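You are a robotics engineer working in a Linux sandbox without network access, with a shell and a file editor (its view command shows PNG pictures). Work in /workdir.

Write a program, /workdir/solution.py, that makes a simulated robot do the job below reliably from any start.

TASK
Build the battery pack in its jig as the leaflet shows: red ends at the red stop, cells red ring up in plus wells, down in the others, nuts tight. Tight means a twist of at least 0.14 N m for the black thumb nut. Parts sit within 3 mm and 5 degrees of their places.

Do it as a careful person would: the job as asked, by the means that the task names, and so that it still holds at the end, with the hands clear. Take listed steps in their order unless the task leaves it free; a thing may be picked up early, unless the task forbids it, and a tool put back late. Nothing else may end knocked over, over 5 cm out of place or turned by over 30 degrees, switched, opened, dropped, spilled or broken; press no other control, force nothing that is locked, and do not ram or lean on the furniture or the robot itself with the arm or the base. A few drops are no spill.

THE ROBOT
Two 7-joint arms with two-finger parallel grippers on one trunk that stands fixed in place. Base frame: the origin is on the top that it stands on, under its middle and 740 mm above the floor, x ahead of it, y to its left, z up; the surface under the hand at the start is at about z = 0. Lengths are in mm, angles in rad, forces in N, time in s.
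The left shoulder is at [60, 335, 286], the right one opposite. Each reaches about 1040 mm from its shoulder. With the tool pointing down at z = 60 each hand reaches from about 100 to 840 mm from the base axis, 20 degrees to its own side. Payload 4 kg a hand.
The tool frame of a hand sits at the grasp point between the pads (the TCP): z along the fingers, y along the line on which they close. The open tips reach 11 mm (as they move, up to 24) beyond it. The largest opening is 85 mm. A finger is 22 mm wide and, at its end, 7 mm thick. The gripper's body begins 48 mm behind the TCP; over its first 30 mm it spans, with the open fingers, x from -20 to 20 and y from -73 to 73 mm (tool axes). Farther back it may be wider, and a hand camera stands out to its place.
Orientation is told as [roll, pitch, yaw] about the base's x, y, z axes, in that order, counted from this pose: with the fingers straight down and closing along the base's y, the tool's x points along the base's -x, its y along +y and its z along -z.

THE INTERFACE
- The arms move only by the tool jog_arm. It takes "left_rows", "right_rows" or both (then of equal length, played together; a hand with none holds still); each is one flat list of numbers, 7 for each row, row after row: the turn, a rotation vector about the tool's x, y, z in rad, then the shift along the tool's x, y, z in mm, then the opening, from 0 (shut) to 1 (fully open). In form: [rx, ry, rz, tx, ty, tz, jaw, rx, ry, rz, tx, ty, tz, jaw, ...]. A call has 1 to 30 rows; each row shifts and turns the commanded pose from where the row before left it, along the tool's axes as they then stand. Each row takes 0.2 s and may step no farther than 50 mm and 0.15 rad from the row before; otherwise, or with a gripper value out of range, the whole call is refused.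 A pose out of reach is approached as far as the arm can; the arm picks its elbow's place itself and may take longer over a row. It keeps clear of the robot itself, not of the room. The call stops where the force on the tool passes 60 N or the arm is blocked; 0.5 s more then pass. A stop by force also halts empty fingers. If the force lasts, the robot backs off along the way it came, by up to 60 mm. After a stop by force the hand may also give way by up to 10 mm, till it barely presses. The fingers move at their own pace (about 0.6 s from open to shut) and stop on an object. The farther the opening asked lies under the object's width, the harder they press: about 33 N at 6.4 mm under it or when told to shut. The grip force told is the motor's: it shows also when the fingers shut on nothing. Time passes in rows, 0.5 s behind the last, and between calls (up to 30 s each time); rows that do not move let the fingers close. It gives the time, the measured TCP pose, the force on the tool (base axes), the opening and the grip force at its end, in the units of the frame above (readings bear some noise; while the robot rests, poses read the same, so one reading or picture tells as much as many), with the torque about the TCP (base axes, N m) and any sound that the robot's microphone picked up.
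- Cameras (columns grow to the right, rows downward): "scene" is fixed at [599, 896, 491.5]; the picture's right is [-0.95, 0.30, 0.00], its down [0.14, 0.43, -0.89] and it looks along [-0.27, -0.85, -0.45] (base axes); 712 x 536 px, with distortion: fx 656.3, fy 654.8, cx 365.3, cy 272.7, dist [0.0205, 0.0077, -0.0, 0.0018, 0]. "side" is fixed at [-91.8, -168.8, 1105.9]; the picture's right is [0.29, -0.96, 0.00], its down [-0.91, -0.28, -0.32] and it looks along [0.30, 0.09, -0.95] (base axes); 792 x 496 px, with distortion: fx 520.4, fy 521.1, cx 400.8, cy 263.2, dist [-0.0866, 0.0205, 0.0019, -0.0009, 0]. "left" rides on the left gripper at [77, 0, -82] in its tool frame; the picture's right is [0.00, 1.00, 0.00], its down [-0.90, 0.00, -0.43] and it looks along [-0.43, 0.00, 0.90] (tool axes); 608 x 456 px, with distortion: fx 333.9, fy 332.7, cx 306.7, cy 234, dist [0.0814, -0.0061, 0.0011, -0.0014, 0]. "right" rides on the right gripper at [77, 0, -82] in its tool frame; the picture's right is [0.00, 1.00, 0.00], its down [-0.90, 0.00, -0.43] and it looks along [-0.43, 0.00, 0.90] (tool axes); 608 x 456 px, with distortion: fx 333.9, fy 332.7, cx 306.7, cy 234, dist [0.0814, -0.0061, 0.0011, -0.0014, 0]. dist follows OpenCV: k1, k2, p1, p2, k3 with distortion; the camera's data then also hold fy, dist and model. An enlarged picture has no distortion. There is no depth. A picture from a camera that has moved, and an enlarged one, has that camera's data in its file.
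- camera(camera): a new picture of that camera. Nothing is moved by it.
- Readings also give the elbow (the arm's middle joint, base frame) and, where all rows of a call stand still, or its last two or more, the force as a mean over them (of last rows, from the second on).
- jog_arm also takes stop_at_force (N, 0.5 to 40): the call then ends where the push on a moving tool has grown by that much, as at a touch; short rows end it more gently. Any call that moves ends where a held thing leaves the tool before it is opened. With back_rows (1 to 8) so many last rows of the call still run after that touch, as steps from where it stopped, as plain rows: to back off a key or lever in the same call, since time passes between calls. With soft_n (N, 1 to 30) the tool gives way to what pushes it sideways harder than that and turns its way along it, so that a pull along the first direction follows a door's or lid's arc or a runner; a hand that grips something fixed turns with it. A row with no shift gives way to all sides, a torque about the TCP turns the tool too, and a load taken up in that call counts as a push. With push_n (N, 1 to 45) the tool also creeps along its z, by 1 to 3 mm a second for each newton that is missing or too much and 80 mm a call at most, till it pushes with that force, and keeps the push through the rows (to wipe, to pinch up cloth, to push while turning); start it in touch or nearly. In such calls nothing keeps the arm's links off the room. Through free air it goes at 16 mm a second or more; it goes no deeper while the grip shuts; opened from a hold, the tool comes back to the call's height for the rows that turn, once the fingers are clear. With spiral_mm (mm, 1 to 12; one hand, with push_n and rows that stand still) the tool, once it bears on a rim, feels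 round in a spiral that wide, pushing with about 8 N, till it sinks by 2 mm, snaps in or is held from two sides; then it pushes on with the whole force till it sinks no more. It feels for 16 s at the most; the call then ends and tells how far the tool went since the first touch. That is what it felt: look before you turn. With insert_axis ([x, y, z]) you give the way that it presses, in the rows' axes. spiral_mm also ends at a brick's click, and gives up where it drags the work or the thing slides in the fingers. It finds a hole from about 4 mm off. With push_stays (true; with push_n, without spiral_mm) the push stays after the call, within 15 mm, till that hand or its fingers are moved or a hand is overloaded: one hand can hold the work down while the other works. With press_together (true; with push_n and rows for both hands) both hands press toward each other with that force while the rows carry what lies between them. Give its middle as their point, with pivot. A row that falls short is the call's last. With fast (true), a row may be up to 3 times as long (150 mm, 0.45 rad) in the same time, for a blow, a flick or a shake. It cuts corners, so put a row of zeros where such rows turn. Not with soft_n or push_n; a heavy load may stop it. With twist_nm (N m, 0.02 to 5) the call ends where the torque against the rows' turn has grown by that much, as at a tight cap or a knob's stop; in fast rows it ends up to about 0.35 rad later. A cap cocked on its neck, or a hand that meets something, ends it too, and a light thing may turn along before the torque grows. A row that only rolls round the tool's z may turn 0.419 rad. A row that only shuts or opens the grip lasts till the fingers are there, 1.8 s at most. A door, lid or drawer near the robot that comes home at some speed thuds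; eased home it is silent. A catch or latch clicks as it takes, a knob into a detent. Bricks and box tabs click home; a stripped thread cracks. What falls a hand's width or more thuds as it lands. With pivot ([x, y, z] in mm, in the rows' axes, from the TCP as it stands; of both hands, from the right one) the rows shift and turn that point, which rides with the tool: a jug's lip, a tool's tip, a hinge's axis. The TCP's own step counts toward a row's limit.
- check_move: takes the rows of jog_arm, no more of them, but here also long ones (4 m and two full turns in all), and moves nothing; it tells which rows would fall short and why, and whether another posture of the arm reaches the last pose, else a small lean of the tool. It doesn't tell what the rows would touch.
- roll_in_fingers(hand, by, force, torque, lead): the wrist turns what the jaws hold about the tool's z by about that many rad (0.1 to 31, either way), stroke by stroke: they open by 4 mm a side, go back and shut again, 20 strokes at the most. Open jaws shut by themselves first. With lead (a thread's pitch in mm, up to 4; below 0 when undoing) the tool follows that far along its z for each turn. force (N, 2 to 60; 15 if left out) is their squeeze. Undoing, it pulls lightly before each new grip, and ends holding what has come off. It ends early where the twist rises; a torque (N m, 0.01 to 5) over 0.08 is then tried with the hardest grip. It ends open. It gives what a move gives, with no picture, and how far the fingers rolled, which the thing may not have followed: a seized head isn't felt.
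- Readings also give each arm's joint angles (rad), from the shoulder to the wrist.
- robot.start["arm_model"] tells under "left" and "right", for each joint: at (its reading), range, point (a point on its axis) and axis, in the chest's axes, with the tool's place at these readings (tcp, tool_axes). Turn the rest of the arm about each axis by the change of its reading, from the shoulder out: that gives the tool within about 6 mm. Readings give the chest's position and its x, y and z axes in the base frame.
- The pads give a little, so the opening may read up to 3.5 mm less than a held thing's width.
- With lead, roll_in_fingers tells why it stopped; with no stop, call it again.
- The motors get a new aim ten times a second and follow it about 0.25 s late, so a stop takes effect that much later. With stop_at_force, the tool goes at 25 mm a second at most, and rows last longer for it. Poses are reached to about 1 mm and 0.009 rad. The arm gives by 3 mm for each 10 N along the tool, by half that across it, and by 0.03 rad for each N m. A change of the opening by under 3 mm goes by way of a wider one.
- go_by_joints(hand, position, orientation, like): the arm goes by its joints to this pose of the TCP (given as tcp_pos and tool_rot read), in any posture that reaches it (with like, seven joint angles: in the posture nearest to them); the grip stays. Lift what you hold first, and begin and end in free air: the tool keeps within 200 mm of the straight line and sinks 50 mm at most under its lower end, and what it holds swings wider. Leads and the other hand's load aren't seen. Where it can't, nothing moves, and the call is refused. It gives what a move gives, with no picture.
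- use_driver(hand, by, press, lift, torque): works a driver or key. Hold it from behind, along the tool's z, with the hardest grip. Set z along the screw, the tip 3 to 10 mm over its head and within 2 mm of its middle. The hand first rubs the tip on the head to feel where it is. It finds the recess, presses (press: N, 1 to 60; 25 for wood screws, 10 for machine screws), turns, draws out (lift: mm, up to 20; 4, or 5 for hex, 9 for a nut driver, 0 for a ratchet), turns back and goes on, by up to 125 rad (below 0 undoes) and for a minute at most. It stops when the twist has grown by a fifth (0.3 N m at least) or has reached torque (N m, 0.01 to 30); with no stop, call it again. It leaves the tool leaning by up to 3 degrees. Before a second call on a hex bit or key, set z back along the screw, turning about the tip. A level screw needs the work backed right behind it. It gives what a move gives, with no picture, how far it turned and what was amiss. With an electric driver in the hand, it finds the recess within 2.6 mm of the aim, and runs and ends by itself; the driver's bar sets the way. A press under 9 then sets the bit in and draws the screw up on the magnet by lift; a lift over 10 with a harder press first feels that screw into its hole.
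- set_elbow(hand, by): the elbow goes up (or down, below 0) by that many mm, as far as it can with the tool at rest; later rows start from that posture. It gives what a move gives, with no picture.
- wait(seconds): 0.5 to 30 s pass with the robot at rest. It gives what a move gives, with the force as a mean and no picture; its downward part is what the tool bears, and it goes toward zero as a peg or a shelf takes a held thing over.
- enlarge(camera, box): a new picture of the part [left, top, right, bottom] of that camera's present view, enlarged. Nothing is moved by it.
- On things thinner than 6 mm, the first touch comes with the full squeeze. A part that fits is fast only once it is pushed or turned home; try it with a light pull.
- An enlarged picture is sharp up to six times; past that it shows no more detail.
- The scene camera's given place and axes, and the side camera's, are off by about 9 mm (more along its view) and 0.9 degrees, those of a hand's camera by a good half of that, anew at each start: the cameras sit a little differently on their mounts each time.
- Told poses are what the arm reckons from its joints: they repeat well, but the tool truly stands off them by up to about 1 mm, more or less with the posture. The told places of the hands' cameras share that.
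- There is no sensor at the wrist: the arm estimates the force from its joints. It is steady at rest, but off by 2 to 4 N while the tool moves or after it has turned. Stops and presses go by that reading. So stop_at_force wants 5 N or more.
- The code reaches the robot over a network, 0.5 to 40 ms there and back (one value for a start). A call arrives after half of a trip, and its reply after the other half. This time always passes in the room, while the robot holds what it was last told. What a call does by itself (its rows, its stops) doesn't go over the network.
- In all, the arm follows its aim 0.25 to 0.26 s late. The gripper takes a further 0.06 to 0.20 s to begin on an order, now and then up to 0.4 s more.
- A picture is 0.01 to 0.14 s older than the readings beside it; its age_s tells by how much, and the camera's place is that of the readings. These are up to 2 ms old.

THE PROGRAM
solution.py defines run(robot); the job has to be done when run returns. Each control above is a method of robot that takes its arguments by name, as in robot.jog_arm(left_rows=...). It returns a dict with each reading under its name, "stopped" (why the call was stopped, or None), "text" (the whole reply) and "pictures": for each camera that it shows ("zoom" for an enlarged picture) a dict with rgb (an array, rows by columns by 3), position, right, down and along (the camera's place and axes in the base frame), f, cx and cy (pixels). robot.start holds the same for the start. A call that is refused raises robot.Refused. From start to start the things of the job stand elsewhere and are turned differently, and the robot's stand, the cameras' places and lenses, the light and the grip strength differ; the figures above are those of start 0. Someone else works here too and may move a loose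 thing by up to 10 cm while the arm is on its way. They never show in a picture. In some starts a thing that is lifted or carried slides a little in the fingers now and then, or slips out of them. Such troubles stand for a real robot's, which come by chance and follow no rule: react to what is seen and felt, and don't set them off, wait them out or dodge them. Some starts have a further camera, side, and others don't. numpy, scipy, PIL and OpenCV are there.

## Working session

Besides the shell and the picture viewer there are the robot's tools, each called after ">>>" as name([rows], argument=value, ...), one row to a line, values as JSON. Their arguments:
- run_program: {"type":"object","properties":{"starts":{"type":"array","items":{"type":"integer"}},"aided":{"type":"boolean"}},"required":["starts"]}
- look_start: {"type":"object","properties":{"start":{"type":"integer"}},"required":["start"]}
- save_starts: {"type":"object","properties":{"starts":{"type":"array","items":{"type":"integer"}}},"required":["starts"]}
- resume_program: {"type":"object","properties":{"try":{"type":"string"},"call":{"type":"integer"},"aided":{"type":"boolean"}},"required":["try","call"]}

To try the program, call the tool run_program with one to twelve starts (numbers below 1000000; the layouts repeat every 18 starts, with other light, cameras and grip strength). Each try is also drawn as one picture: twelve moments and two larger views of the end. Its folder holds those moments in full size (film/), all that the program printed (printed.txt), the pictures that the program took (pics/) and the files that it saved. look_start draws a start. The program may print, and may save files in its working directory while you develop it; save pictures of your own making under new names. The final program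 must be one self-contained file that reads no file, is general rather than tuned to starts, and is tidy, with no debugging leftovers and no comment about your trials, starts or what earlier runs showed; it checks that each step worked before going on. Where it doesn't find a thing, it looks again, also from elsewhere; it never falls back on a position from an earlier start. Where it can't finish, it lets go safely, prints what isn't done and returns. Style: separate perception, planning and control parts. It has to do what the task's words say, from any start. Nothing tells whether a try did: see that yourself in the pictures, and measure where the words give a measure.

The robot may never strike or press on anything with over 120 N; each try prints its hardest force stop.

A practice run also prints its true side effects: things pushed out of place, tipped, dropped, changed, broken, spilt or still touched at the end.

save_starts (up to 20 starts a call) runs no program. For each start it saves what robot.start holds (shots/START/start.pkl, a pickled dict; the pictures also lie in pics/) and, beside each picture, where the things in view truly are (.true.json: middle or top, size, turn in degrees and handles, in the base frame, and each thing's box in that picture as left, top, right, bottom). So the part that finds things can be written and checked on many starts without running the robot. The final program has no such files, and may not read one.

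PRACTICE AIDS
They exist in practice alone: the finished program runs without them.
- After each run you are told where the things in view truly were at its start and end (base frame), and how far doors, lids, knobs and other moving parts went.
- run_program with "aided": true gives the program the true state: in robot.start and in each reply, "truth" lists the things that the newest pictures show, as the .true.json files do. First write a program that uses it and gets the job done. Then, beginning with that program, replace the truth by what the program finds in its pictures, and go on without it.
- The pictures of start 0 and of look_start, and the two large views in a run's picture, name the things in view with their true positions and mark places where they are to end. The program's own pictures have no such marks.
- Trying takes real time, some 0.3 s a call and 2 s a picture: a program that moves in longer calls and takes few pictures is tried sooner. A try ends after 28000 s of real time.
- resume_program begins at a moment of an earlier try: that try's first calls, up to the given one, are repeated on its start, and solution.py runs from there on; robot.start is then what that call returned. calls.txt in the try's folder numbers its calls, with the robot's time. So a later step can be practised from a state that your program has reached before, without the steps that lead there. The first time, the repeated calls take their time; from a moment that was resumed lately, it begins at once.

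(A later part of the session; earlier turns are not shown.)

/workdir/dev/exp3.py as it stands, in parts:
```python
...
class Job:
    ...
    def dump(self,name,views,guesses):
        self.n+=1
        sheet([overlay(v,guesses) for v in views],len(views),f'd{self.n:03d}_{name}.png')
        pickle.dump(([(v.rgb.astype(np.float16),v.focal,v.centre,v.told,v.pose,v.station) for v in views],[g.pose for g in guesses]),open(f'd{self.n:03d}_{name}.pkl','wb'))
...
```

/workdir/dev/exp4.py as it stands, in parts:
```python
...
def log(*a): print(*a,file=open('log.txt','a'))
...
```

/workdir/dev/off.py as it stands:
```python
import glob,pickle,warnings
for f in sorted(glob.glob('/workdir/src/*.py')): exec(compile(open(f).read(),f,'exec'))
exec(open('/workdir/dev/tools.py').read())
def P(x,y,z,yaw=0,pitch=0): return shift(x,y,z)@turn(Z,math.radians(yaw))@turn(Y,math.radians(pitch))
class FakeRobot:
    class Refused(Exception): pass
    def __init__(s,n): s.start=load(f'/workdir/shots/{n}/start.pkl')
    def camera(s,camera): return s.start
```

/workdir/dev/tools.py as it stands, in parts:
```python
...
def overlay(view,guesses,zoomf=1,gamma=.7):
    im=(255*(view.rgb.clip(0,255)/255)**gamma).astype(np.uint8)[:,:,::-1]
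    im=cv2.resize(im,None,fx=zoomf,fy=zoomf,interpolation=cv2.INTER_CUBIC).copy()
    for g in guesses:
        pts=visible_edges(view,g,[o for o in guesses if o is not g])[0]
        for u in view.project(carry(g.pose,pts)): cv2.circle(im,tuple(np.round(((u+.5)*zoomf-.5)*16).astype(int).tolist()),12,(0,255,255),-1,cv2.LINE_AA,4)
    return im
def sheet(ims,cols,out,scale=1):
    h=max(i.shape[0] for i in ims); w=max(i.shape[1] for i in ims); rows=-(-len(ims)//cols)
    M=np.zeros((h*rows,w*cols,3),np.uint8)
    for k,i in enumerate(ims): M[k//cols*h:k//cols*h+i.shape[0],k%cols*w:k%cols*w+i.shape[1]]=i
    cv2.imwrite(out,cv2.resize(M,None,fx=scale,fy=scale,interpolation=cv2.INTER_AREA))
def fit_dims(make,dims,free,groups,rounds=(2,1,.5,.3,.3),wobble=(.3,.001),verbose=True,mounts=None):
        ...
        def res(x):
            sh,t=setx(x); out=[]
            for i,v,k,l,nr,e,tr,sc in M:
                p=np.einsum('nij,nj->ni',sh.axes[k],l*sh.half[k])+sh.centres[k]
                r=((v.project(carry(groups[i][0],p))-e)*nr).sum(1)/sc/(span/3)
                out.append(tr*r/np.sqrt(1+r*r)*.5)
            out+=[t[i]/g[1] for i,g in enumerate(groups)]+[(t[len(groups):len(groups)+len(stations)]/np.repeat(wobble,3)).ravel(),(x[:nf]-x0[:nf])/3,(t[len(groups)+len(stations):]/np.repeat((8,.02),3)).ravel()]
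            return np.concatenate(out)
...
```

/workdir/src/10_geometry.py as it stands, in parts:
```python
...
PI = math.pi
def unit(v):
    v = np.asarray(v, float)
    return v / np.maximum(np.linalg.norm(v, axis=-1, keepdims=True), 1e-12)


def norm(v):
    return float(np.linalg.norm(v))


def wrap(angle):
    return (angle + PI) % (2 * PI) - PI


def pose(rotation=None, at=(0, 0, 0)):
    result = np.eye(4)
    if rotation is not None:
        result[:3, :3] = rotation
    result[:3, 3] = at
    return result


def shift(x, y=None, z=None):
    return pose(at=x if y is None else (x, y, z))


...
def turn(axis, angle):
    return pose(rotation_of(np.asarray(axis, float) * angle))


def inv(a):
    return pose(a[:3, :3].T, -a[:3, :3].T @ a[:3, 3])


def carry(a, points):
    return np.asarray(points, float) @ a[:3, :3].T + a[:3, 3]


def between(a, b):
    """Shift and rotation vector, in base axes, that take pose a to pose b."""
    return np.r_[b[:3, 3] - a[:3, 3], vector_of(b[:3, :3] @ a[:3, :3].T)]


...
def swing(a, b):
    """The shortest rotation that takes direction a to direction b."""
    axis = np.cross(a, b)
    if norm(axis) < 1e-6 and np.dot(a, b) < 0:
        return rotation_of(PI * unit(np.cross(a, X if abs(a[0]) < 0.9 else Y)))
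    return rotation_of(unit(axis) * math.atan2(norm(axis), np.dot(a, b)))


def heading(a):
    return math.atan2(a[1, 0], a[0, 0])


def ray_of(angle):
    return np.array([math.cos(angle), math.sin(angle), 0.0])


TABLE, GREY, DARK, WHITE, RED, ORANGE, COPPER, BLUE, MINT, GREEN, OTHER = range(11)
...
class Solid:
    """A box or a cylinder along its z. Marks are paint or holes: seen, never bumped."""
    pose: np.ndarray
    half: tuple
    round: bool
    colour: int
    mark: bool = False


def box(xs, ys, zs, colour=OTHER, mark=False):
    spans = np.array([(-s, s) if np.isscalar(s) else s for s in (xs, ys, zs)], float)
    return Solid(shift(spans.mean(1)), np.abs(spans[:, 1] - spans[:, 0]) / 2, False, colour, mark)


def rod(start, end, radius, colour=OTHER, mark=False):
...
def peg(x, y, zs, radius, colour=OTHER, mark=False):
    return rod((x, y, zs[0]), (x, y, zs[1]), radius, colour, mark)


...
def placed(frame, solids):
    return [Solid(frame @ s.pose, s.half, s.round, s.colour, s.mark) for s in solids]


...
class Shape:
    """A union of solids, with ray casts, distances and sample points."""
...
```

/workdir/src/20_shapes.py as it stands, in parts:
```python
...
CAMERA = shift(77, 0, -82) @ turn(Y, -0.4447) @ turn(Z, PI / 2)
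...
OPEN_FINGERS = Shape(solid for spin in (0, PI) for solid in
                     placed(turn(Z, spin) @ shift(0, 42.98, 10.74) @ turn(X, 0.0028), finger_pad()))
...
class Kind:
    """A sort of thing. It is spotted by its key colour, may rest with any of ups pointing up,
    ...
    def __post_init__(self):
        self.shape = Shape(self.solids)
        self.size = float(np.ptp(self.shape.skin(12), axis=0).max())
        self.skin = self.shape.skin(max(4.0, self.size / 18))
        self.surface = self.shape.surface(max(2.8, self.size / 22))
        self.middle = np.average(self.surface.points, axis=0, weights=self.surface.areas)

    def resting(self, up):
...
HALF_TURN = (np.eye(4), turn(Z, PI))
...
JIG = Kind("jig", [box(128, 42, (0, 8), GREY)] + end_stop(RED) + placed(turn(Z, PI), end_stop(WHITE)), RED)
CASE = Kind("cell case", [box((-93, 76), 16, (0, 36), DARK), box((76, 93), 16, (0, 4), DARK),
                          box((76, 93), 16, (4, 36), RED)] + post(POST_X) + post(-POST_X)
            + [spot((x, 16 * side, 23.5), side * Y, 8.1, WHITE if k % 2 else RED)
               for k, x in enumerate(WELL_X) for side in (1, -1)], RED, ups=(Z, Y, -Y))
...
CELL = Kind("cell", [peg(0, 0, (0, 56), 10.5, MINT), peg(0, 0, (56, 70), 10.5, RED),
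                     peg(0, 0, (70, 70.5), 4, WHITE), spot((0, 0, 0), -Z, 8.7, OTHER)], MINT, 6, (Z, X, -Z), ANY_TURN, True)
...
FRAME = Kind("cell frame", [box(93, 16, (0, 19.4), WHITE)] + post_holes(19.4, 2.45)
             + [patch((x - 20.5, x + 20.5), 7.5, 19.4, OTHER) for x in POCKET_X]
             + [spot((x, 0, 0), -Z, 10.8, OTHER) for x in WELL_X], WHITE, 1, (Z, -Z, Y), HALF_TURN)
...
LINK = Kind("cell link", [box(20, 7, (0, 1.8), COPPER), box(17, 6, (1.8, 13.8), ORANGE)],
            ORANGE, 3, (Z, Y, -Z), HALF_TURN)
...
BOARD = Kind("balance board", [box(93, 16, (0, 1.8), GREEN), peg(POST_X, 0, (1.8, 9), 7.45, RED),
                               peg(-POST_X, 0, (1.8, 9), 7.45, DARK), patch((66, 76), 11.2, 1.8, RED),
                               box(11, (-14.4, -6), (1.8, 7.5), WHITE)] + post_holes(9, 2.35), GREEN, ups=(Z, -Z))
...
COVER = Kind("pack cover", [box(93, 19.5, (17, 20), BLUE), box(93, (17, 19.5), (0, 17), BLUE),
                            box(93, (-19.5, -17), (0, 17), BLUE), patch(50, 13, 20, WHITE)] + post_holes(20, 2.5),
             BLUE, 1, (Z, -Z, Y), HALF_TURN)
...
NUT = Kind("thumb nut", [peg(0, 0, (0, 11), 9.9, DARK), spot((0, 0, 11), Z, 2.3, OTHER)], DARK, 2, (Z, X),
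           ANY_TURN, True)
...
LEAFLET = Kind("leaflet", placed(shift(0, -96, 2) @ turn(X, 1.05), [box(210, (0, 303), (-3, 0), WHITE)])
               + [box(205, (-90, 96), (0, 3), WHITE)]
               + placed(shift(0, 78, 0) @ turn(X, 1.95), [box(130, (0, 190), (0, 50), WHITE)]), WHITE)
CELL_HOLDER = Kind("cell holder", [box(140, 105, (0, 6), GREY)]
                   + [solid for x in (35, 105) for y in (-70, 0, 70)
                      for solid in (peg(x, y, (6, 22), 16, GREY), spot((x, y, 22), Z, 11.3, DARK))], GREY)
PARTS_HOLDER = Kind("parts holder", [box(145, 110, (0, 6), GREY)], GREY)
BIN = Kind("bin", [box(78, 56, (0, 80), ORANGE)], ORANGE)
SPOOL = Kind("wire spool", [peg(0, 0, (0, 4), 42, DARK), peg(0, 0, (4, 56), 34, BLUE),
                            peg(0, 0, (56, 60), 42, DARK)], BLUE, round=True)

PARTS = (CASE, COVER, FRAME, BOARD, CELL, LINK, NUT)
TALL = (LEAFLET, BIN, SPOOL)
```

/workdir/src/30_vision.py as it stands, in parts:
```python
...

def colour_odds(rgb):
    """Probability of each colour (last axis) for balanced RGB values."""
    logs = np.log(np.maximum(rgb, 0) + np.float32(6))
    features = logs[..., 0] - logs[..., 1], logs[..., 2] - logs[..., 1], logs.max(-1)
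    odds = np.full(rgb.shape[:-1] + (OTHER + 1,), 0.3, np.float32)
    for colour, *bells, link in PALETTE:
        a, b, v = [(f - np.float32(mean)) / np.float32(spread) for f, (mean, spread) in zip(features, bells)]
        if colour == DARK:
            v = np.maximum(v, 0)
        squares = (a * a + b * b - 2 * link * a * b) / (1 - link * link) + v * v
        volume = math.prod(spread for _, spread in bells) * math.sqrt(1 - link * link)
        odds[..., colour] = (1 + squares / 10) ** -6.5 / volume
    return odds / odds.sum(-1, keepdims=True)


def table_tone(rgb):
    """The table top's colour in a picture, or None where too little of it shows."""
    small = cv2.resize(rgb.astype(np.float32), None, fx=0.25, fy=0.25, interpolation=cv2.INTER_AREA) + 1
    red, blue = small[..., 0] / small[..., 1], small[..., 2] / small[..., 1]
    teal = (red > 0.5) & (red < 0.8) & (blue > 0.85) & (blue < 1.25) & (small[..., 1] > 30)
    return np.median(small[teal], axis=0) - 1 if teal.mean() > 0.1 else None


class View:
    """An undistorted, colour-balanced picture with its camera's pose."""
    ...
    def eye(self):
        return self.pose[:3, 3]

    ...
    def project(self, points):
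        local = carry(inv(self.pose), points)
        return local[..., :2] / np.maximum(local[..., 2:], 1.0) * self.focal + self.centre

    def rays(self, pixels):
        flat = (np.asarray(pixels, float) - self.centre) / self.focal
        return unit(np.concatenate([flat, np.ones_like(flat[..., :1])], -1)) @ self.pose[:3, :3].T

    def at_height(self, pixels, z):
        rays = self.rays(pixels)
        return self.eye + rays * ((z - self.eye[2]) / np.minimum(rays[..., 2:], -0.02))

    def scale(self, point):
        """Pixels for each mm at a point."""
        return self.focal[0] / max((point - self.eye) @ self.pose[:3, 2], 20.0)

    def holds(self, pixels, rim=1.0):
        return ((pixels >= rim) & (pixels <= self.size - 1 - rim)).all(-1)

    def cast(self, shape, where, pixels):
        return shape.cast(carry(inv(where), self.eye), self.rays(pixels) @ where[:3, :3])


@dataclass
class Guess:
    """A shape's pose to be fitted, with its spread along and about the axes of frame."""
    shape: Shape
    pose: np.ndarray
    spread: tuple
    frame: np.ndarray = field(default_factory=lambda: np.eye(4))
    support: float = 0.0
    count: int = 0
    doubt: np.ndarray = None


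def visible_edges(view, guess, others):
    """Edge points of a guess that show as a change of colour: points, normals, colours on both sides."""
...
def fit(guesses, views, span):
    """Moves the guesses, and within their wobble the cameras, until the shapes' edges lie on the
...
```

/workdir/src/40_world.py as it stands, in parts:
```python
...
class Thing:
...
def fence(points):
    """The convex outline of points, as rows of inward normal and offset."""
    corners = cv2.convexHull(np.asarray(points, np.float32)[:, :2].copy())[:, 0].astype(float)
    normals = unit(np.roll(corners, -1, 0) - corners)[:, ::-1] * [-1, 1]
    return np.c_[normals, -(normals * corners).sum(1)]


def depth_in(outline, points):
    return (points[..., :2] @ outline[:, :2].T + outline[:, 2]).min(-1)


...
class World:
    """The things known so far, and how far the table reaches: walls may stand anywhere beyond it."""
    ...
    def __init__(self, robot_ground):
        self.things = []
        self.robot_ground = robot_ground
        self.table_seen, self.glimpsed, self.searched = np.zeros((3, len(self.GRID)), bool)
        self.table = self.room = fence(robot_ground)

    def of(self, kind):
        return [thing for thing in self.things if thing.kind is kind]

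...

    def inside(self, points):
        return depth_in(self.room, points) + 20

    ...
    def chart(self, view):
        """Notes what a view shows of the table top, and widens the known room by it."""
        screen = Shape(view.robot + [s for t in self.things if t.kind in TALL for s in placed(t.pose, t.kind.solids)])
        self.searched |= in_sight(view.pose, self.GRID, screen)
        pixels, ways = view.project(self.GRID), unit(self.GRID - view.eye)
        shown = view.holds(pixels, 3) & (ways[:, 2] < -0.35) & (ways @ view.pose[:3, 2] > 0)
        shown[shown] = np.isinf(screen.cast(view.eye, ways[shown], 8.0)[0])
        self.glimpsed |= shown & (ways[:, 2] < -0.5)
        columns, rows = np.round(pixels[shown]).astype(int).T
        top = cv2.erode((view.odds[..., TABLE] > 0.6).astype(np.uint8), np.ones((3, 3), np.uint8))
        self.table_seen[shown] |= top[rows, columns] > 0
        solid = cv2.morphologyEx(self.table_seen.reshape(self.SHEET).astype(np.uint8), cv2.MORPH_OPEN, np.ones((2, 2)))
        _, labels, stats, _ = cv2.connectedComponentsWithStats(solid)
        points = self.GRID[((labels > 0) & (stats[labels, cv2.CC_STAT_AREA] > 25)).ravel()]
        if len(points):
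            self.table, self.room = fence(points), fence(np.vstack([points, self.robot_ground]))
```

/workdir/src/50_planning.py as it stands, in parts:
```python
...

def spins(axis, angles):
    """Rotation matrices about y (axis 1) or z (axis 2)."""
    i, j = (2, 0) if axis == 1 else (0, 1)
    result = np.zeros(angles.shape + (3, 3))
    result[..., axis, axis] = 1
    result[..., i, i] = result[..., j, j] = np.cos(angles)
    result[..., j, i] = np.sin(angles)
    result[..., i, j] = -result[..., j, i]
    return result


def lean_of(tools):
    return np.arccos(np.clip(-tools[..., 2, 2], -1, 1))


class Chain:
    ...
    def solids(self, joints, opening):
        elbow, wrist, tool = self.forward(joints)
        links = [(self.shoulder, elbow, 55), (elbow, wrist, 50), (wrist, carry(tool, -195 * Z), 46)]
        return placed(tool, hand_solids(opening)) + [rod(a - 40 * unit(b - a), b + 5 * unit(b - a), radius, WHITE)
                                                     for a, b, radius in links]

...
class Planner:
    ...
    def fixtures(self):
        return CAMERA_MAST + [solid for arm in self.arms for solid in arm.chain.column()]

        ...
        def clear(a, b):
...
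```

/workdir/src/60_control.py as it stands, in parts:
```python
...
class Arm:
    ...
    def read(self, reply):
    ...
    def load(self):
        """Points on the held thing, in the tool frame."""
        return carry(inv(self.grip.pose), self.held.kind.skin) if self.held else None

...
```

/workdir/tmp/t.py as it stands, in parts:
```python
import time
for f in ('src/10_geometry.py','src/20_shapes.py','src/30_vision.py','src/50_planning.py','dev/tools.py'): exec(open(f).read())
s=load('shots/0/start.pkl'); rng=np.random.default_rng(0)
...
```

```bash
cd /workdir
python3 - <<'P'
s=open('src/30_vision.py').read()
s=s.replace('''def colour_odds(rgb):''','''# How far a pixel of one colour (inner key) may pass for a surface of another, given shade and gloss.
PASSES_FOR = {GREY: {DARK: 0.4, WHITE: 0.5}, DARK: {GREY: 0.3}, WHITE: {GREY: 0.4}, RED: {COPPER: 0.6, ORANGE: 0.2},
              ORANGE: {COPPER: 0.9, RED: 0.2}, COPPER: {ORANGE: 0.9, RED: 0.8}, MINT: {GREEN: 0.3}, GREEN: {MINT: 0.3},
              OTHER: dict.fromkeys(range(GREY, OTHER + 1), 0.5) | {TABLE: 0.3}}
LIKENESS = np.array([[PASSES_FOR.get(surface, {}).get(pixel, float(pixel == surface))
                      for surface in range(OTHER + 1)] for pixel in range(OTHER + 1)], np.float32)


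def colour_odds(rgb):''')
s=s.replace('''        return shape.cast(carry(inv(where), self.eye), self.rays(pixels) @ where[:3, :3])
''','''        return shape.cast(carry(inv(where), self.eye), self.rays(pixels) @ where[:3, :3])

    def silhouette(self, bodies):
        """The pixels covered by convex bodies, each given by its corners."""
        mask = np.zeros(self.size[::-1], np.uint8)
        back = inv(self.pose)
        for corners in bodies:
            local = carry(back, corners)
            front, behind = local[local[:, 2] > 15], local[local[:, 2] <= 15]
            if len(front):
                share = (front[:, None, 2:] - 15) / (front[:, None, 2:] - behind[:, 2:])
                local = np.vstack([front, (front[:, None] + share * (behind - front[:, None])).reshape(-1, 3)])
                pixels = local[:, :2] / local[:, 2:] * self.focal + self.centre
                cv2.fillConvexPoly(mask, cv2.convexHull(np.round(pixels).astype(np.int32)), 1)
        return mask > 0
''')
s+='''

def camera_mount(pairs):
    """How a hand's camera sits off its told place, from pairs of a whole view and close views of the open fingers."""
    wholes, closes = [whole for whole, _ in pairs], [view for _, views in pairs for view in views]
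    best = 0.0, np.eye(4)
    for start, coarse in itertools.product((0, 4, -4), (True, False)):
        camera = shift(0, 0, start) @ CAMERA if coarse else shift(0, 0, start or 2) @ CAMERA @ best[1]
        for views, span in ((wholes, 10.0), (closes, 2.0))[not coarse:]:
            for view in views:
                view.pose, view.station, view.wobble = camera, None, (7, 0.01)
            fingers = Guess(OPEN_FINGERS, np.eye(4), (1e-3,) * 3 + (1e-6,) * 3)
            fit([fingers], views, span)
            camera = views[0].pose
        best = max(best, (fingers.support, inv(CAMERA) @ camera), key=lambda found: found[0])
    return best
'''
open('src/30_vision.py','w').write(s)
s=open('src/10_geometry.py').read()
s=s.replace('''    mark: bool = False


def box(''','''    mark: bool = False

    def corners(self, swell=0.0):
        outline = [ray_of(k * PI / 7)[:2] for k in range(14)] if self.round else [(1, 1), (1, -1), (-1, 1), (-1, -1)]
        return carry(self.pose, np.array([(*xy, z) for xy in outline for z in (1, -1)]) * np.add(self.half, swell))


def box(''')
open('src/10_geometry.py','w').write(s)
P
cat >> dev/off.py <<'P'
import os
NAMES={'case':CASE,'frame':FRAME,'board':BOARD,'cover':COVER,'cell':CELL,'link':LINK,'nut':NUT,'leaflet':LEAFLET,'bin':BIN,'reel':SPOOL}
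def truth(n):
    T={}
    for f in glob.glob(f'/workdir/shots/{n%18}/pics/*.true.json')+glob.glob(f'/workdir/shots/{n%18+18}/pics/*.true.json'):
        d=json.load(open(f)); d=d if isinstance(d,list) else d.get('things',d)
        for t in d:
            k=CELL_HOLDER if t['name']=='cell holder' else PARTS_HOLDER if 'holder' in t['name'] else NAMES[t['name'].split()[-1]]
            if not any(k is a and norm(np.subtract(c,t['centre']))<6 for a,c in T): T[(k,tuple(t['centre']))]=t
    return [(k,t) for (k,_),t in T.items()]
def survey(n,cache=True):
    d=load(glob.glob(f'/workdir/runs/01[123]_start{n}/survey.pkl')[0]); r=FakeRobot.__new__(FakeRobot); r.start=d['start']
    arms=[Arm(r,s) for s in('left','right')]; W=World(d['ground']); plan=Planner(W,arms); views=[]
    tones={a.side:np.median([t for t in (table_tone(r['shot']['rgb']) for r in d['views'] if r['side']==a.side) if t is not None][:9],axis=0) for a in arms}
    f=f'/workdir/tmp/mount{n}.pkl'
    if cache and os.path.exists(f): M=load(f)
    else:
        M={s:camera_mount([(View(r['shot'],tones[s]),[View(p,tones[s]) for p in r['fingers']]) for r in d['views'] if r['side']==s and r['fingers']]) for s in tones}; pickle.dump(M,open(f,'wb'))
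    for a in arms: a.mount=M[a.side][1]; a.tones=[tones[a.side]]
    for k,r in enumerate(d['views']):
        for a,st in zip(arms,r['state']): a.pose,a.joints,a.opening=st
        v=View(r['shot'],tones[r['side']],M[r['side']][1],k); v.robot=[s for a in arms for s in a.solids()]+plan.fixtures(); W.chart(v); views.append(v)
    return W,plan,arms,views,M
COL=np.array([(60,70,20),(128,128,128),(0,0,0),(255,255,255),(0,0,255),(0,160,255),(0,70,160),(255,0,0),(170,255,120),(0,160,0),(255,0,255)],np.uint8)
P
cat > tmp/t3.py <<'P'
exec(open('dev/off.py').read())
for n in range(int(sys.argv[1]),18,2):
    t=time.process_time(); W,plan,arms,views,M=survey(n,False)
    print(n,len(views),'%.0fs'%(time.process_time()-t),*[ '%.2f %s'%(M[s][0],np.round(between(np.eye(4),M[s][1])*[1,1,1,1e3,1e3,1e3],1)) for s in M])
P
export OMP_NUM_THREADS=1; python3 tmp/t3.py 0 > tmp/o0 & python3 tmp/t3.py 1 > tmp/o1; wait; cat tmp/o0 tmp/o1 | sort -n
```

```text
0 12 9s 0.83 [-3.8 -3.9 -4.8  3.9  7.3 -0.9] 0.86 [-1.9  2.2 -2.5  4.3 -8.3  3.4]
1 13 9s 0.80 [-4.   4.   1.1  3.9 18.3  1.4] 0.85 [-3.   2.1 -0.3 -7.2 -6.9 -7.2]
2 12 10s 0.81 [4.  2.8 0.8 1.2 1.2 3.7] 0.87 [-0.9  2.7 -3.9 -1.2  7.   3.8]
3 15 8s 0.83 [-3.3  0.8  1.9 -4.2  1.7 -3.8] 0.94 [-1.6 -0.5  7.3 -0.2  4.8  2.9]
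4 13 10s 0.83 [ 0.1  0.4  0.2 -2.2 -3.2  6.2] 0.88 [-1.2 -0.5 -0.9  4.3  8.7  3.4]
5 12 10s 0.87 [-2.6 -6.9 -0.6 -6.7 -0.8 -5.8] 0.88 [ 0.9 -2.6 -2.4  1.9 -1.2  1.2]
6 11 10s 0.83 [ 3.7  5.7 -2.1 -7.2  1.7 -2.3] 0.86 [ 0.7  1.5  6.3 -2.  -0.8 -1.7]
7 12 9s 0.82 [-0.4  1.4 -0.6 -2.8 -6.3  5.8] 0.85 [ 2.9  0.7  2.4 -1.2  2.6 -1.9]
8 14 8s 0.82 [-1.8 -1.2 -6.4 -1.5 -2.4  0.2] 0.87 [-3.1 -0.3  6.6 -9.7  0.2  0.3]
9 14 11s 0.84 [-7.  -2.9 -2.3  4.8  3.6 -2.5] 0.91 [ 0.8 -0.2 -1.  -3.8 -2.6  2.9]
10 15 9s 0.80 [ 3.4  1.1  0.2 -2.2  7.9  1.2] 0.89 [ 2.7 -6.3 -1.3  2.  11.2 -0.7]
11 13 9s 0.91 [-0.5 -1.6  6.4  2.5  3.7  4.9] 0.81 [-0.2  1.2 -3.1 -6.2 -1.2 -1.5]
12 14 9s 0.93 [ 1.4 -5.6 -0.1  2.4  6.1 -6.6] 0.84 [ -7.3   3.7  -2.8 -10.6  -0.3  -5.6]
13 14 11s 0.82 [ -0.7   1.1 -13.1  -5.5  -5.    4.7] 0.90 [-5.1 -2.2 -3.3 -7.3  7.1 -3.2]
14 12 8s 0.84 [ 0.1 -0.2 -2.2 -4.  -5.8  6.7] 0.93 [-1.5  0.5  6.7 -9.7  0.   2.6]
15 14 11s 0.88 [ 3.2 -1.2  6.6 -4.7  7.2 -1.6] 0.92 [  0.9  -1.8 -11.8   0.4   3.2 -11.5]
16 14 8s 0.92 [ 0.1 -4.2  8.7 -9.8 -0.6 -0.7] 0.83 [ -5.2  -4.7  -4.7  -5.4   4.4 -11.7]
17 13 10s 0.79 [  1.1   3.5 -11.2  -3.    4.1   4.4] 0.88 [-0.4  0.2 -5.8 -3.7  2.5 -2.2]
```

```bash
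cd /workdir && python3 - <<'P'
s=open('src/20_shapes.py').read()
s=s.replace('''BIN = Kind("bin", [box(78, 56, (0, 80), ORANGE)], ORANGE)
SPOOL = Kind("wire spool", [peg(0, 0, (0, 4), 42, DARK), peg(0, 0, (4, 56), 34, BLUE),
                            peg(0, 0, (56, 60), 42, DARK)], BLUE, round=True)''','''BIN = Kind("bin", [box(78, 56, (0, 70), ORANGE)], ORANGE)
SPOOL = Kind("wire reel", [peg(0, 0, (0, 3), 35, DARK), peg(0, 0, (3, 47), 28, BLUE),
                           peg(0, 0, (47, 50), 35, DARK)], BLUE, round=True)''')
s=s.replace("TALL = (LEAFLET, BIN, SPOOL)","TALL, PLATES = (LEAFLET, BIN, SPOOL), (CELL_HOLDER, PARTS_HOLDER, JIG)")
open('src/20_shapes.py','w').write(s)
P
cat > src/45_detection.py <<'P'
class Evidence:
    """For each pixel of a view: by how much each colour would explain it better than what is known."""

    def __init__(self, view, world):
        self.view = view
        self.likeness = view.odds @ LIKENESS
        self.robot = view.silhouette(solid.corners(4.0) for solid in view.robot)
        self.table = view.silhouette([world.table_corners])
        self.plates, self.taken = np.zeros_like(self.robot), self.robot.copy()
        for thing in world.things:
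            self.explain(thing)

    def explain(self, thing):
        solids = placed(thing.pose, thing.kind.shape.bulk)
        if thing.kind in PLATES:
            self.plates |= self.view.silhouette([solids.pop(0).corners(2.0)])
        self.taken |= self.view.silhouette(solid.corners(12.0 if thing.kind in TALL else 1.0) for solid in solids)
        self.__dict__.pop("gains", None)

    @functools.cached_property
    def gains(self):
        odds = self.view.odds
        known = odds[..., TABLE] + np.where(self.table, self.plates * odds[..., GREY],
                                            odds[..., GREY] + odds[..., DARK] + odds[..., WHITE])
        gains = self.likeness - known[..., None] - np.float32(0.15)
        gains[self.taken] = 0.25 * (self.likeness[self.taken] - 1)
        gains[self.robot] = 0
        return np.pad(gains, ((1, 1), (1, 1), (0, 0)))

    def blobs(self, kind, world):
        """Unexplained patches of a kind's key colour: their areas, and points on them."""
        mask = (self.gains[1:-1, 1:-1, kind.key] > 0.45).astype(np.uint8)
        count, labels, stats, middles = cv2.connectedComponentsWithStats(
            cv2.morphologyEx(mask, cv2.MORPH_OPEN, np.ones((3, 3))))
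        height = min(kind.key_middle[2], 40)
        for index, spot in enumerate(self.view.at_height(middles, height)):
            area = stats[index, cv2.CC_STAT_AREA] / self.view.scale(spot) ** 2
            if index and area > 0.035 * kind.key_area and depth_in(world.table, spot) > -25:
                yield area, np.argwhere(labels == index)[:, ::-1]

    def sample(self, kind, poses):
        """Where a kind's surface patches fall at each pose, and how much of the picture each covers."""
        view, surface = self.view, kind.surface
        frames = (inv(view.pose) @ poses).astype(np.float32)
        points = frames[:, :3, :3] @ surface.points.T.astype(np.float32) + frames[:, :3, 3:]
        normals = frames[:, :3, :3] @ surface.normals.T.astype(np.float32)
        depths = np.maximum(points[:, 2], 30)
        shares = np.maximum(-(points * normals).sum(1), 0) * surface.areas.astype(np.float32) / depths ** 3
        columns, rows = (np.clip(points[:, k] / depths * view.focal[k] + view.centre[k] + 1.5, 0, view.size[k] + 1)
                         .astype(np.int32) for k in (0, 1))
        return rows, columns, shares

    def score(self, kind, poses, near):
        """The area, at the distance of near, that a kind explains at each pose."""
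        rows, columns, shares = self.sample(kind, poses)
        depth = self.view.focal[0] / self.view.scale(near)
        return (self.gains[rows, columns, kind.surface.colours] * shares).sum(1) * depth ** 2

    def match(self, kind, where):
        """Which shares of a kind at a pose lie open to view, and show their own colour there."""
        rows, columns, shares = (found[0] for found in self.sample(kind, where[None]))
        shares = shares / max(shares.sum(), 1e-12) * np.pad(~self.taken, 1)[rows, columns]
        gains = self.gains[rows, columns, kind.surface.colours]
        return shares.sum(), shares @ (gains > 0.15)


def trial_poses(kind, view, pixels, levels, random):
    """Resting poses in which a kind's key colour falls on a patch of pixels."""
    keys = kind.surface.points[kind.surface.colours == kind.key]
    batches = []
    for up, level in itertools.product(kind.ups, levels):
        rest = shift(0, 0, level) @ kind.resting(up)
        count = 24 if kind.round and abs(up[2]) else 144 if kind.size < 100 else 288
        poses = np.tile(rest, (count, 1, 1))
        poses[:, :3] = spins(2, np.arange(count) * 2 * PI / count) @ rest[:3]
        anchors, targets = keys[random.integers(len(keys), size=count)], pixels[random.integers(len(pixels), size=count)]
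        blend = (np.arange(count) % 4 / 3)[:, None]
        anchors = kind.key_middle + blend * (anchors - kind.key_middle)
        targets = pixels.mean(0) + blend * (targets - pixels.mean(0))
        anchors = np.einsum("nij,nj->ni", poses[:, :3, :3], anchors) + poses[:, :3, 3]
        poses[:, :2, 3] += (view.at_height(targets, anchors[:, 2:]) - anchors)[:, :2]
        batches.append(poses)
    return np.vstack(batches)


def climb(kind, start, score, random, rounds, reach):
    """Improves a pose by trying many small changes of it; returns its score and the pose."""
    upright = kind not in PARTS
    arms = carry(start, kind.skin) - carry(start, kind.middle)
    for stride in reach * 0.72 ** np.arange(rounds):
        axes = start[:3, :3]
        levers = np.sqrt((np.cross(arms[:, None], axes.T) ** 2).sum(2).mean(0))
        steps = random.normal(size=(40, 6)) * stride * (random.random((40, 6)) < 0.6)
        steps[:, 3:] = np.clip(steps[:, 3:] / np.maximum(levers, 25), -0.3, 0.3) @ axes.T
        steps *= (1, 1, 0, 0, 0, 1) if upright else (1, 1, 0.6, 0.6, 0.6, 1)
        steps[0] = 0
        middle = carry(start, kind.middle)

        def changed(by):
            poses = np.tile(start, (len(by), 1, 1))
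            poses[:, :3, 3] -= middle
            poses[:, :3] = Rotation.from_rotvec(by[:, 3:]).as_matrix() @ poses[:, :3]
            poses[:, :3, 3] += middle + by[:, :3]
            return poses

        order = np.argsort(-score(changed(steps)))
        finalists = changed(np.array([steps[order[:count]].mean(0) for count in (1, 3, 8)]))
        scores = score(finalists)
        start = finalists[scores.argmax()]
    return scores.max(), start


def search(kind, trials, evidence, random):
    """The pose near one of the trials that explains the views best, with its score."""
    near = carry(trials, kind.middle).mean(0) if trials.ndim == 2 else (trials @ np.r_[kind.middle, 1])[:, :3].mean(0)
    ups = np.array([twin[:3, :3] @ up for up in kind.ups for twin in kind.twins])
    hull = kind.skin[::3].T

    def score(poses):
        lean = 1 - (poses[:, 2, :3] @ ups.T).max(1)
        sunk = np.maximum(-(poses[:, 2, :3] @ hull).min(1) - poses[:, 2, 3] - 1, 0)
        found = sum(e.score(kind, poses, near) for e in evidence) / len(evidence)
        return found / kind.face - 0.5 * lean - 0.02 * sunk - 0.03 * (poses[:, 2, 2] < 0.7)

    starts = []
    for index in np.argsort(-score(trials))[:60]:
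        if len(starts) < 5 and not any(kind.alike(trials[index], start, 25 + kind.size / 8, 0.5) for start in starts):
            starts.append(trials[index])
    reach = 4 + kind.size / 25
    climbed = sorted((climb(kind, start, score, random, 5, reach) for start in starts), key=lambda c: -c[0])
    return max((climb(kind, start, score, random, 8, reach / 2) for value, start in climbed[:2]
                if value > climbed[0][0] - 0.15), key=lambda c: c[0])


def refit(thing, views, world, span):
    """Fits a thing's edges to views, lying flat if what is under it allows that; returns the fit's support."""
    kind, others = thing.kind, world.solids([thing])
    for view in views:
        view.blockers = Shape(view.robot + others)

    def fitted(start, spread):
        guess, cameras = Guess(kind.shape, start, spread), [view.pose for view in views]
        fit([guess], views, span)
        for view, camera in zip(views, cameras):
            view.pose = camera
        return guess

    flat = (6, 6, 0.3, 0.002, 0.002, 0.1)
    best = fitted(thing.pose, (6, 6, 5, 0.12, 0.12, 0.1) if kind in PARTS else flat)
    resting = world.laid_flat(thing, best.pose) if kind in PARTS else None
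    if resting is not None:
        level = fitted(resting, flat)
        best = level if level.support > best.support - 0.1 else best
    thing.pose = kind.unspun(best.pose)
    return best.support


def detect(world, views, kinds):
    """Adds to the world the missing things of these kinds that the views show."""
    random = np.random.default_rng(len(world.things))
    evidence = [Evidence(view, world) for view in views]
    for kind in kinds:
        tried, found = [], []
        while len(world.of(kind)) < kind.count:
            blobs = [(area, pixels, e) for e in evidence for area, pixels in e.blobs(kind, world)]
            for area, pixels, seen_in in sorted(blobs, key=lambda b: abs(math.log(b[0] / (0.3 * kind.key_area))))[:14]:
                spot = seen_in.view.at_height(pixels.mean(0), min(kind.key_middle[2], 40))
                if any(norm((spot - old)[:2]) < 10 + kind.size / 12 for old in tried):
                    continue
                tried.append(spot)
                best = sorted(evidence, key=lambda e: -e.merit(spot, kind.size / 2))[:3]
                best = [e for e in best if e is seen_in or e.merit(spot, kind.size / 2) > 0.25] or [seen_in]
                levels = world.levels(seen_in.view, pixels.mean(0)) if kind in PARTS else [0]
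                score, where = search(kind, trial_poses(kind, seen_in.view, pixels, levels, random), best, random)
                found.append((score, Thing(kind, where), best))
            accepted = False
            for score, thing, best in sorted(found, key=lambda f: -f[0]):
                open_share, agreeing = np.sum([e.match(kind, thing.pose) for e in best], axis=0)
                ok = score > 0.15 and open_share > 0.45 and agreeing > 0.6 * open_share and len(world.of(kind)) < kind.count
                before = thing.pose
                support = refit(thing, [e.view for e in best], world, 4.0) if ok else 0
                DEBUG.append((kind.name, thing.middle.round(), round(score, 2), len(best), round(open_share, 2), round(agreeing / max(open_share, .01), 2), round(support, 2), ok))
                if ok:
                    world.things.append(thing)
                    accepted = True
                    for e in evidence:
                        e.explain(thing)
            found = []
            if not accepted:
                break
DEBUG = []
P
python3 - <<'P'
s=open('src/45_detection.py').read()
s=s.replace('''    def sample(self, kind, poses):''','''    def merit(self, spot, radius):
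        """How openly and how steeply the view shows the table round a spot."""
        pixels = self.view.project(spot + radius * np.array([0 * X, X, Y, -X, -Y]))
        columns, rows = np.round(pixels[self.view.holds(pixels)]).astype(int).T
        return (~self.robot[rows, columns]).sum() / 5 * unit(self.view.eye - spot)[2]

    def sample(self, kind, poses):''')
s=s.replace("carry(trials, kind.middle).mean(0) if trials.ndim == 2 else ","")
open('src/45_detection.py','w').write(s)
s=open('src/20_shapes.py').read()
s=s.replace('''        self.surface = self.shape.surface(max(2.8, self.size / 22))
        self.middle = np.average(self.surface.points, axis=0, weights=self.surface.areas)
''','''        self.surface = surface = self.shape.surface(max(3.4, self.size / 22))
        self.middle = np.average(surface.points, axis=0, weights=surface.areas)
        self.face = surface.areas.sum() / 4
        keyed = surface.areas * (surface.colours == self.key)
        self.key_area, self.key_middle = keyed.sum(), np.average(surface.points, axis=0, weights=keyed)

    def alike(self, a, b, within, angle):
        """Whether two poses look about the same."""
        if norm(carry(a, self.middle) - carry(b, self.middle)) > within:
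            return False
        if self.round:
            return a[:3, 2] @ b[:3, 2] > math.cos(angle)
        return min(norm(between(a @ twin, b)[3:]) for twin in self.twins) < angle

    def unspun(self, where):
        """The same pose; for a round thing that does not stand, with its y level and its x upward."""
        if not self.round or abs(where[2, 2]) > 0.9998:
            return where
        return where @ turn(Z, math.atan2(where[2, 1], where[2, 0]))
''')
s=s.replace('''PARTS_HOLDER = Kind("parts holder", [box(145, 110, (0, 6), GREY)], GREY)''','''PARTS_HOLDER = Kind("parts holder", [box(145, 110, (0, 6), GREY)], GREY, twins=HALF_TURN)''')
open('src/20_shapes.py','w').write(s)
s=open('src/40_world.py').read()
s=s.replace('''        self.table = self.room = fence(robot_ground)
''','''        self.table = self.room = fence(robot_ground)
        self.table_corners = robot_ground * [1, 1, 0]
''')
s=s.replace('''fence(np.vstack([points, self.robot_ground]))
''','''fence(np.vstack([points, self.robot_ground]))
            self.table_corners = points[depth_in(self.table, points) < 0.1]
''')
s=s.replace('''    def inside(self, points):''','''    def levels(self, view, pixel):
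        """The heights on which a thing seen at a pixel may lie."""
        ray = view.rays([pixel])
        reach = Shape(self.solids()).cast(view.eye, ray)[0][0]
        top = view.eye[2] + reach * ray[0, 2] if reach < np.inf else 0
        return [0, 7, 18] + [top] * bool(25 < top < 130)

    def laid_flat(self, thing, where):
        """The nearest pose in which a thing rests level on what is known to be under it, or None."""
        kind = thing.kind
        where = kind.unspun(where)
        up = max(kind.ups, key=lambda u: abs(where[2, :3] @ u) if kind.twins is HALF_TURN and not u[2] else where[2, :3] @ u)
        up = up * np.sign(where[2, :3] @ up)
        if where[2, :3] @ up < 0.97:
            return None
        middle = carry(where, kind.middle)
        where = shift(middle) @ pose(swing(where[:3, :3] @ up, Z)) @ shift(-middle) @ where
        skin = carry(where, kind.skin)
        foot = skin[skin[:, 2] < skin[:, 2].min() + 1.5]
        under = Shape(s for s in self.solids([thing]) if s.pose[2, 3] < foot[0, 2] + 5)
        eye = middle + 1e4 * Z
        rays = unit(foot - eye)
        tops = np.maximum(eye[2] + under.cast(eye, rays)[0] * rays[:, 2], 0)
        bearing = foot[tops > tops.max() - 1]
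        if len(bearing) < len(foot) and not np.all([(bearing - middle) @ ray_of(k * PI / 6) > 1.5
                                                    for k in range(12)] @ np.ones(len(bearing))):
            return None
        drop = skin[:, 2].min() - tops.max()
        return shift(0, 0, -drop) @ where if abs(drop) < 8 else None

    def inside(self, points):''')
open('src/40_world.py','w').write(s)
s=open('src/10_geometry.py').read()
sp=open('src/50_planning.py').read()
a=sp.index('def spins('); b=sp.index('def lean_of')
s=s.replace('def inv(a):',sp[a:b]+'def inv(a):'); sp=sp[:a]+sp[b:]
open('src/10_geometry.py','w').write(s); open('src/50_planning.py','w').write(sp)
P
cat > dev/t_detect.py <<'P'
exec(open('dev/off.py').read())
ORDER=(LEAFLET,BIN,CELL_HOLDER,PARTS_HOLDER,JIG,CASE,COVER,FRAME,BOARD,SPOOL,CELL,LINK,NUT)
def centre(t):
    k=t.kind.skin; return carry(t.pose,(k.min(0)+k.max(0))/2)
def compare(n,W):
    out=[]; left=list(W.things); worst=0
    for k,t in truth(n):
        c=[x for x in left if x.kind is k]; b=min(c,key=lambda x:norm(centre(x)-t['centre'])) if c else None
        if b is None or norm(centre(b)-t['centre'])>40: out.append(f"MISS {k.name} {t['centre']}"); continue
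        left.remove(b); e=centre(b)-t['centre']; tilt=math.degrees(math.acos(np.clip(b.pose[2,2],-1,1)))
        dy=math.degrees(wrap(heading(b.pose)-math.radians(t['yaw'])))
        if k in(FRAME,COVER,LINK,PARTS_HOLDER,BIN,CELL_HOLDER): dy=(dy+90)%180-90
        if k in(BIN,CELL_HOLDER): dy=(dy+45)%90-45
        if k.round: dy=0
        if norm(e)>(3 if k in PARTS else 6) or abs(dy)>3 or abs(tilt-t['tilt'])>(4 if k.size>100 else 8): out.append(f"{k.name} {np.round(e)} yaw{dy:.0f} tilt {tilt:.0f}/{t['tilt']}")
    out+=[f"EXTRA {x.kind.name} {centre(x).round()}" for x in left if x.kind in PARTS or x.kind is LEAFLET]
    out+=[f"NO {k.name}" for k in ORDER if not W.of(k) and k not in PARTS]
    return out
if __name__=='__main__':
  for n in map(int,[a for a in sys.argv[1:] if a[0]!='-']):
    W,plan,arms,views,M=survey(n); t=time.process_time(); DEBUG.clear(); detect(W,views,ORDER)
    print(n,'%.0fs'%(time.process_time()-t),'; '.join(compare(n,W)),flush=True); pickle.dump([(t.kind.name,t.pose) for t in W.things],open(f'tmp/world{n}.pkl','wb'))
    if '-v' in sys.argv:
        for d in DEBUG: print('   ',*d)
    if '-p' in sys.argv:
        for v in views: v.blockers=Shape(v.robot)
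        sheet([overlay(v,[Guess(t.kind.shape,t.pose,None) for t in W.things]) for v in views[:9]],3,'tmp/a.png')
P
export OMP_NUM_THREADS=1; python3 dev/t_detect.py 0 -v -p
```

```text
0 19s MISS cell [395.0, 200.0, 41.0]; thumb nut [ 2. -1.  4.] yaw0 tilt 90/0; thumb nut [1. 0. 1.] yaw0 tilt 111/0; leaflet [-7.  1.  8.] yaw-0 tilt 0/0
    leaflet [652. -18. 100.] 0.47 3 1.54 0.78 0.86 True
    bin [682. 573.  35.] 0.91 3 2.78 0.95 0.79 True
    cell holder [366. 272.   4.] 1.07 3 2.15 0.95 0.84 True
    cell holder [368. 275.   5.] 1.01 3 1.84 0.02 0 False
    cell holder [369. 275.   5.] 0.98 3 1.9 0.02 0 False
    cell holder [ 315. -309.    5.] 0.85 3 2.09 0.81 0 False
    cell holder [368. 273.   5.] 0.83 3 1.5 0.03 0 False
    cell holder [ 315. -309.    5.] 0.82 3 2.09 0.81 0 False
    cell holder [364. 273.   5.] 0.79 3 1.5 0.03 0 False
    cell holder [359. 273.   5.] 0.78 3 1.63 0.02 0 False
    cell holder [ 309. -311.    5.] 0.72 3 2.14 0.79 0 False
    cell holder [ 309. -311.    5.] 0.69 3 2.14 0.78 0 False
    parts holder [ 325. -307.    2.] 0.93 3 2.1 0.85 0.94 True
    parts holder [ 328. -310.    3.] 0.89 3 2.1 0.07 0 False
    parts holder [ 321. -309.    3.] 0.77 3 2.05 0.06 0 False
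    parts holder [ 322. -308.    3.] 0.73 3 2.04 0.07 0 False
    parts holder [ 331. -325.    3.] 0.27 3 1.47 0.05 0 False
    parts holder [ 337. -310.    3.] 0.18 3 1.61 0.04 0 False
    parts holder [ 339. -273.    3.] 0.12 3 1.71 0.07 0 False
    parts holder [1041. -156.    3.] -0.02 3 0.0 0.0 0 False
    parts holder [ 925. -156.    3.] -0.03 3 0.03 0.66 0 False
    parts holder [296. 799.   3.] -0.03 3 0.64 0.1 0 False
    parts holder [181. 835.   3.] -0.07 3 1.34 0.09 0 False
    jig [361. -10.   6.] 1.32 3 3.0 0.97 0.92 True
    jig [369.  74.   6.] 0.57 3 2.54 0.0 0 False
    jig [370.  74.   6.] 0.28 3 2.02 0.0 0 False
    jig [ 370. -336.    6.] -0.08 3 2.66 0.16 0 False
    jig [468. 212.   6.] -0.11 3 0.86 0.12 0 False
    jig [486. 220.   6.] -0.14 3 1.03 0.13 0 False
    jig [655. 676.   6.] -0.14 2 0.09 0.05 0 False
    jig [333. 260.   6.] -0.16 3 1.42 0.06 0 False
    jig [359. 274.   6.] -0.2 3 1.56 0.03 0 False
    cell case [ 501. -378.   27.] 0.57 3 2.29 0.9 0.86 True
    cell case [ 288. -302.   26.] -0.02 3 2.2 0.22 0 False
    cell case [414. 302.  40.] -0.04 3 1.22 0.35 0 False
    cell case [410. 285.  25.] -0.09 3 1.36 0.31 0 False
    cell case [473. 226.  25.] -0.09 3 1.04 0.28 0 False
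    cell case [413. 284.  25.] -0.09 3 1.39 0.27 0 False
    cell case [686. 104.  27.] -0.12 3 0.0 0.0 0 False
    cell case [449. 266.  37.] -0.13 2 1.03 0.32 0 False
    cell case [574. 152.  38.] -0.14 3 0.38 0.41 0 False
    cell case [623. 522.  29.] -0.2 2 0.54 0.35 0 False
    pack cover [ 149. -219.   20.] 0.8 3 2.42 0.95 1.0 True
    pack cover [ 148. -220.   19.] 0.79 3 0.0 0.0 0 False
    pack cover [ 734. -572.   23.] -0.17 3 2.81 0.21 0 False
    cell frame [474. -58.  10.] 0.85 3 3.0 1.0 0.99 True
    cell frame [ 42. 695.  17.] -0.08 3 2.37 0.56 0 False
    cell frame [-61. 695.  17.] -0.11 3 1.41 0.36 0 False
    balance board [ 292. -300.   21.] 1.15 3 2.34 0.92 0.95 True
    balance board [ 293. -302.   17.] 1.1 3 0.01 0.03 0 False
    balance board [ 294. -301.   19.] 1.08 3 0.01 0.02 0 False
    wire reel [ 707. -568.   25.] 0.84 3 2.93 0.87 0.5 True
    wire reel [ 707. -568.   25.] 0.83 3 0.0 0.0 0 False
    cell [495. 191.  41.] 0.6 2 1.88 0.9 0.97 True
    cell [571. 435.  35.] 0.47 2 1.97 0.79 0.98 True
    cell [491. 116.  35.] 0.41 3 2.13 0.92 0.96 True
    cell [490. 116.  38.] 0.41 3 0.0 0.22 0 False
    cell [571. 435.  35.] 0.39 3 0.0 0.0 0 False
    cell [416. 371.  41.] 0.33 3 2.49 0.74 0.94 True
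    cell [416. 290.  41.] 0.19 3 2.0 0.7 0.99 True
    cell link [460. 415.   6.] 0.94 3 2.95 0.96 0.85 True
    cell link [206. 372.  11.] 0.93 3 3.0 0.94 0.84 True
    cell link [459. 414.  10.] 0.93 3 0.0 0.0 0 False
    cell link [330. 412.   6.] 0.9 3 3.0 0.95 0.79 True
    cell link [330. 411.   9.] 0.89 3 0.0 0.0 0 False
    thumb nut [193.  28.   7.] 0.49 3 3.0 0.89 0.96 True
    thumb nut [142. 174.  10.] 0.47 3 3.0 0.85 0.9 True
    thumb nut [420. 269.  27.] 0.24 3 2.48 0.72 0 False
    thumb nut [ 454. -370.   17.] 0.23 2 1.56 0.7 0 False
    thumb nut [415. 348.   6.] 0.22 3 1.57 0.8 0 False
    thumb nut [ 264. -339.   10.] 0.2 3 2.02 0.67 0 False
    thumb nut [ 320. -266.   12.] 0.18 3 1.95 0.76 0 False
```

```bash
cd /workdir && cat > tmp/t4.py <<'P'
exec(open('dev/off.py').read())
ims=[]
for n in map(int,sys.argv[1:]):
    W,plan,arms,views,M=survey(n); c=[np.array(t['centre']) for k,t in truth(n) if k is CELL_HOLDER] or [np.mean([t['centre'] for k,t in truth(n) if k is CELL],0)]
    vs=sorted(views,key=lambda v:np.abs(v.project(c[0])-[304,180]).max())[:2]
    for v in vs:
        u=np.clip(v.project(c[0]).astype(int),[150,110],[458,344]); sl=np.s_[u[1]-110:u[1]+110,u[0]-150:u[0]+150]
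        ims+= [cv2.resize((255*(v.rgb[sl].clip(0,255)/255)**.7).astype(np.uint8)[:,:,::-1],None,fx=1.5,fy=1.5),cv2.resize((v.odds[sl]@COL.astype(np.float32)).astype(np.uint8),None,fx=1.5,fy=1.5)]
sheet(ims,4,'tmp/a.png')
P
python3 tmp/t4.py 0 9 15
```

```text
(no output)
```

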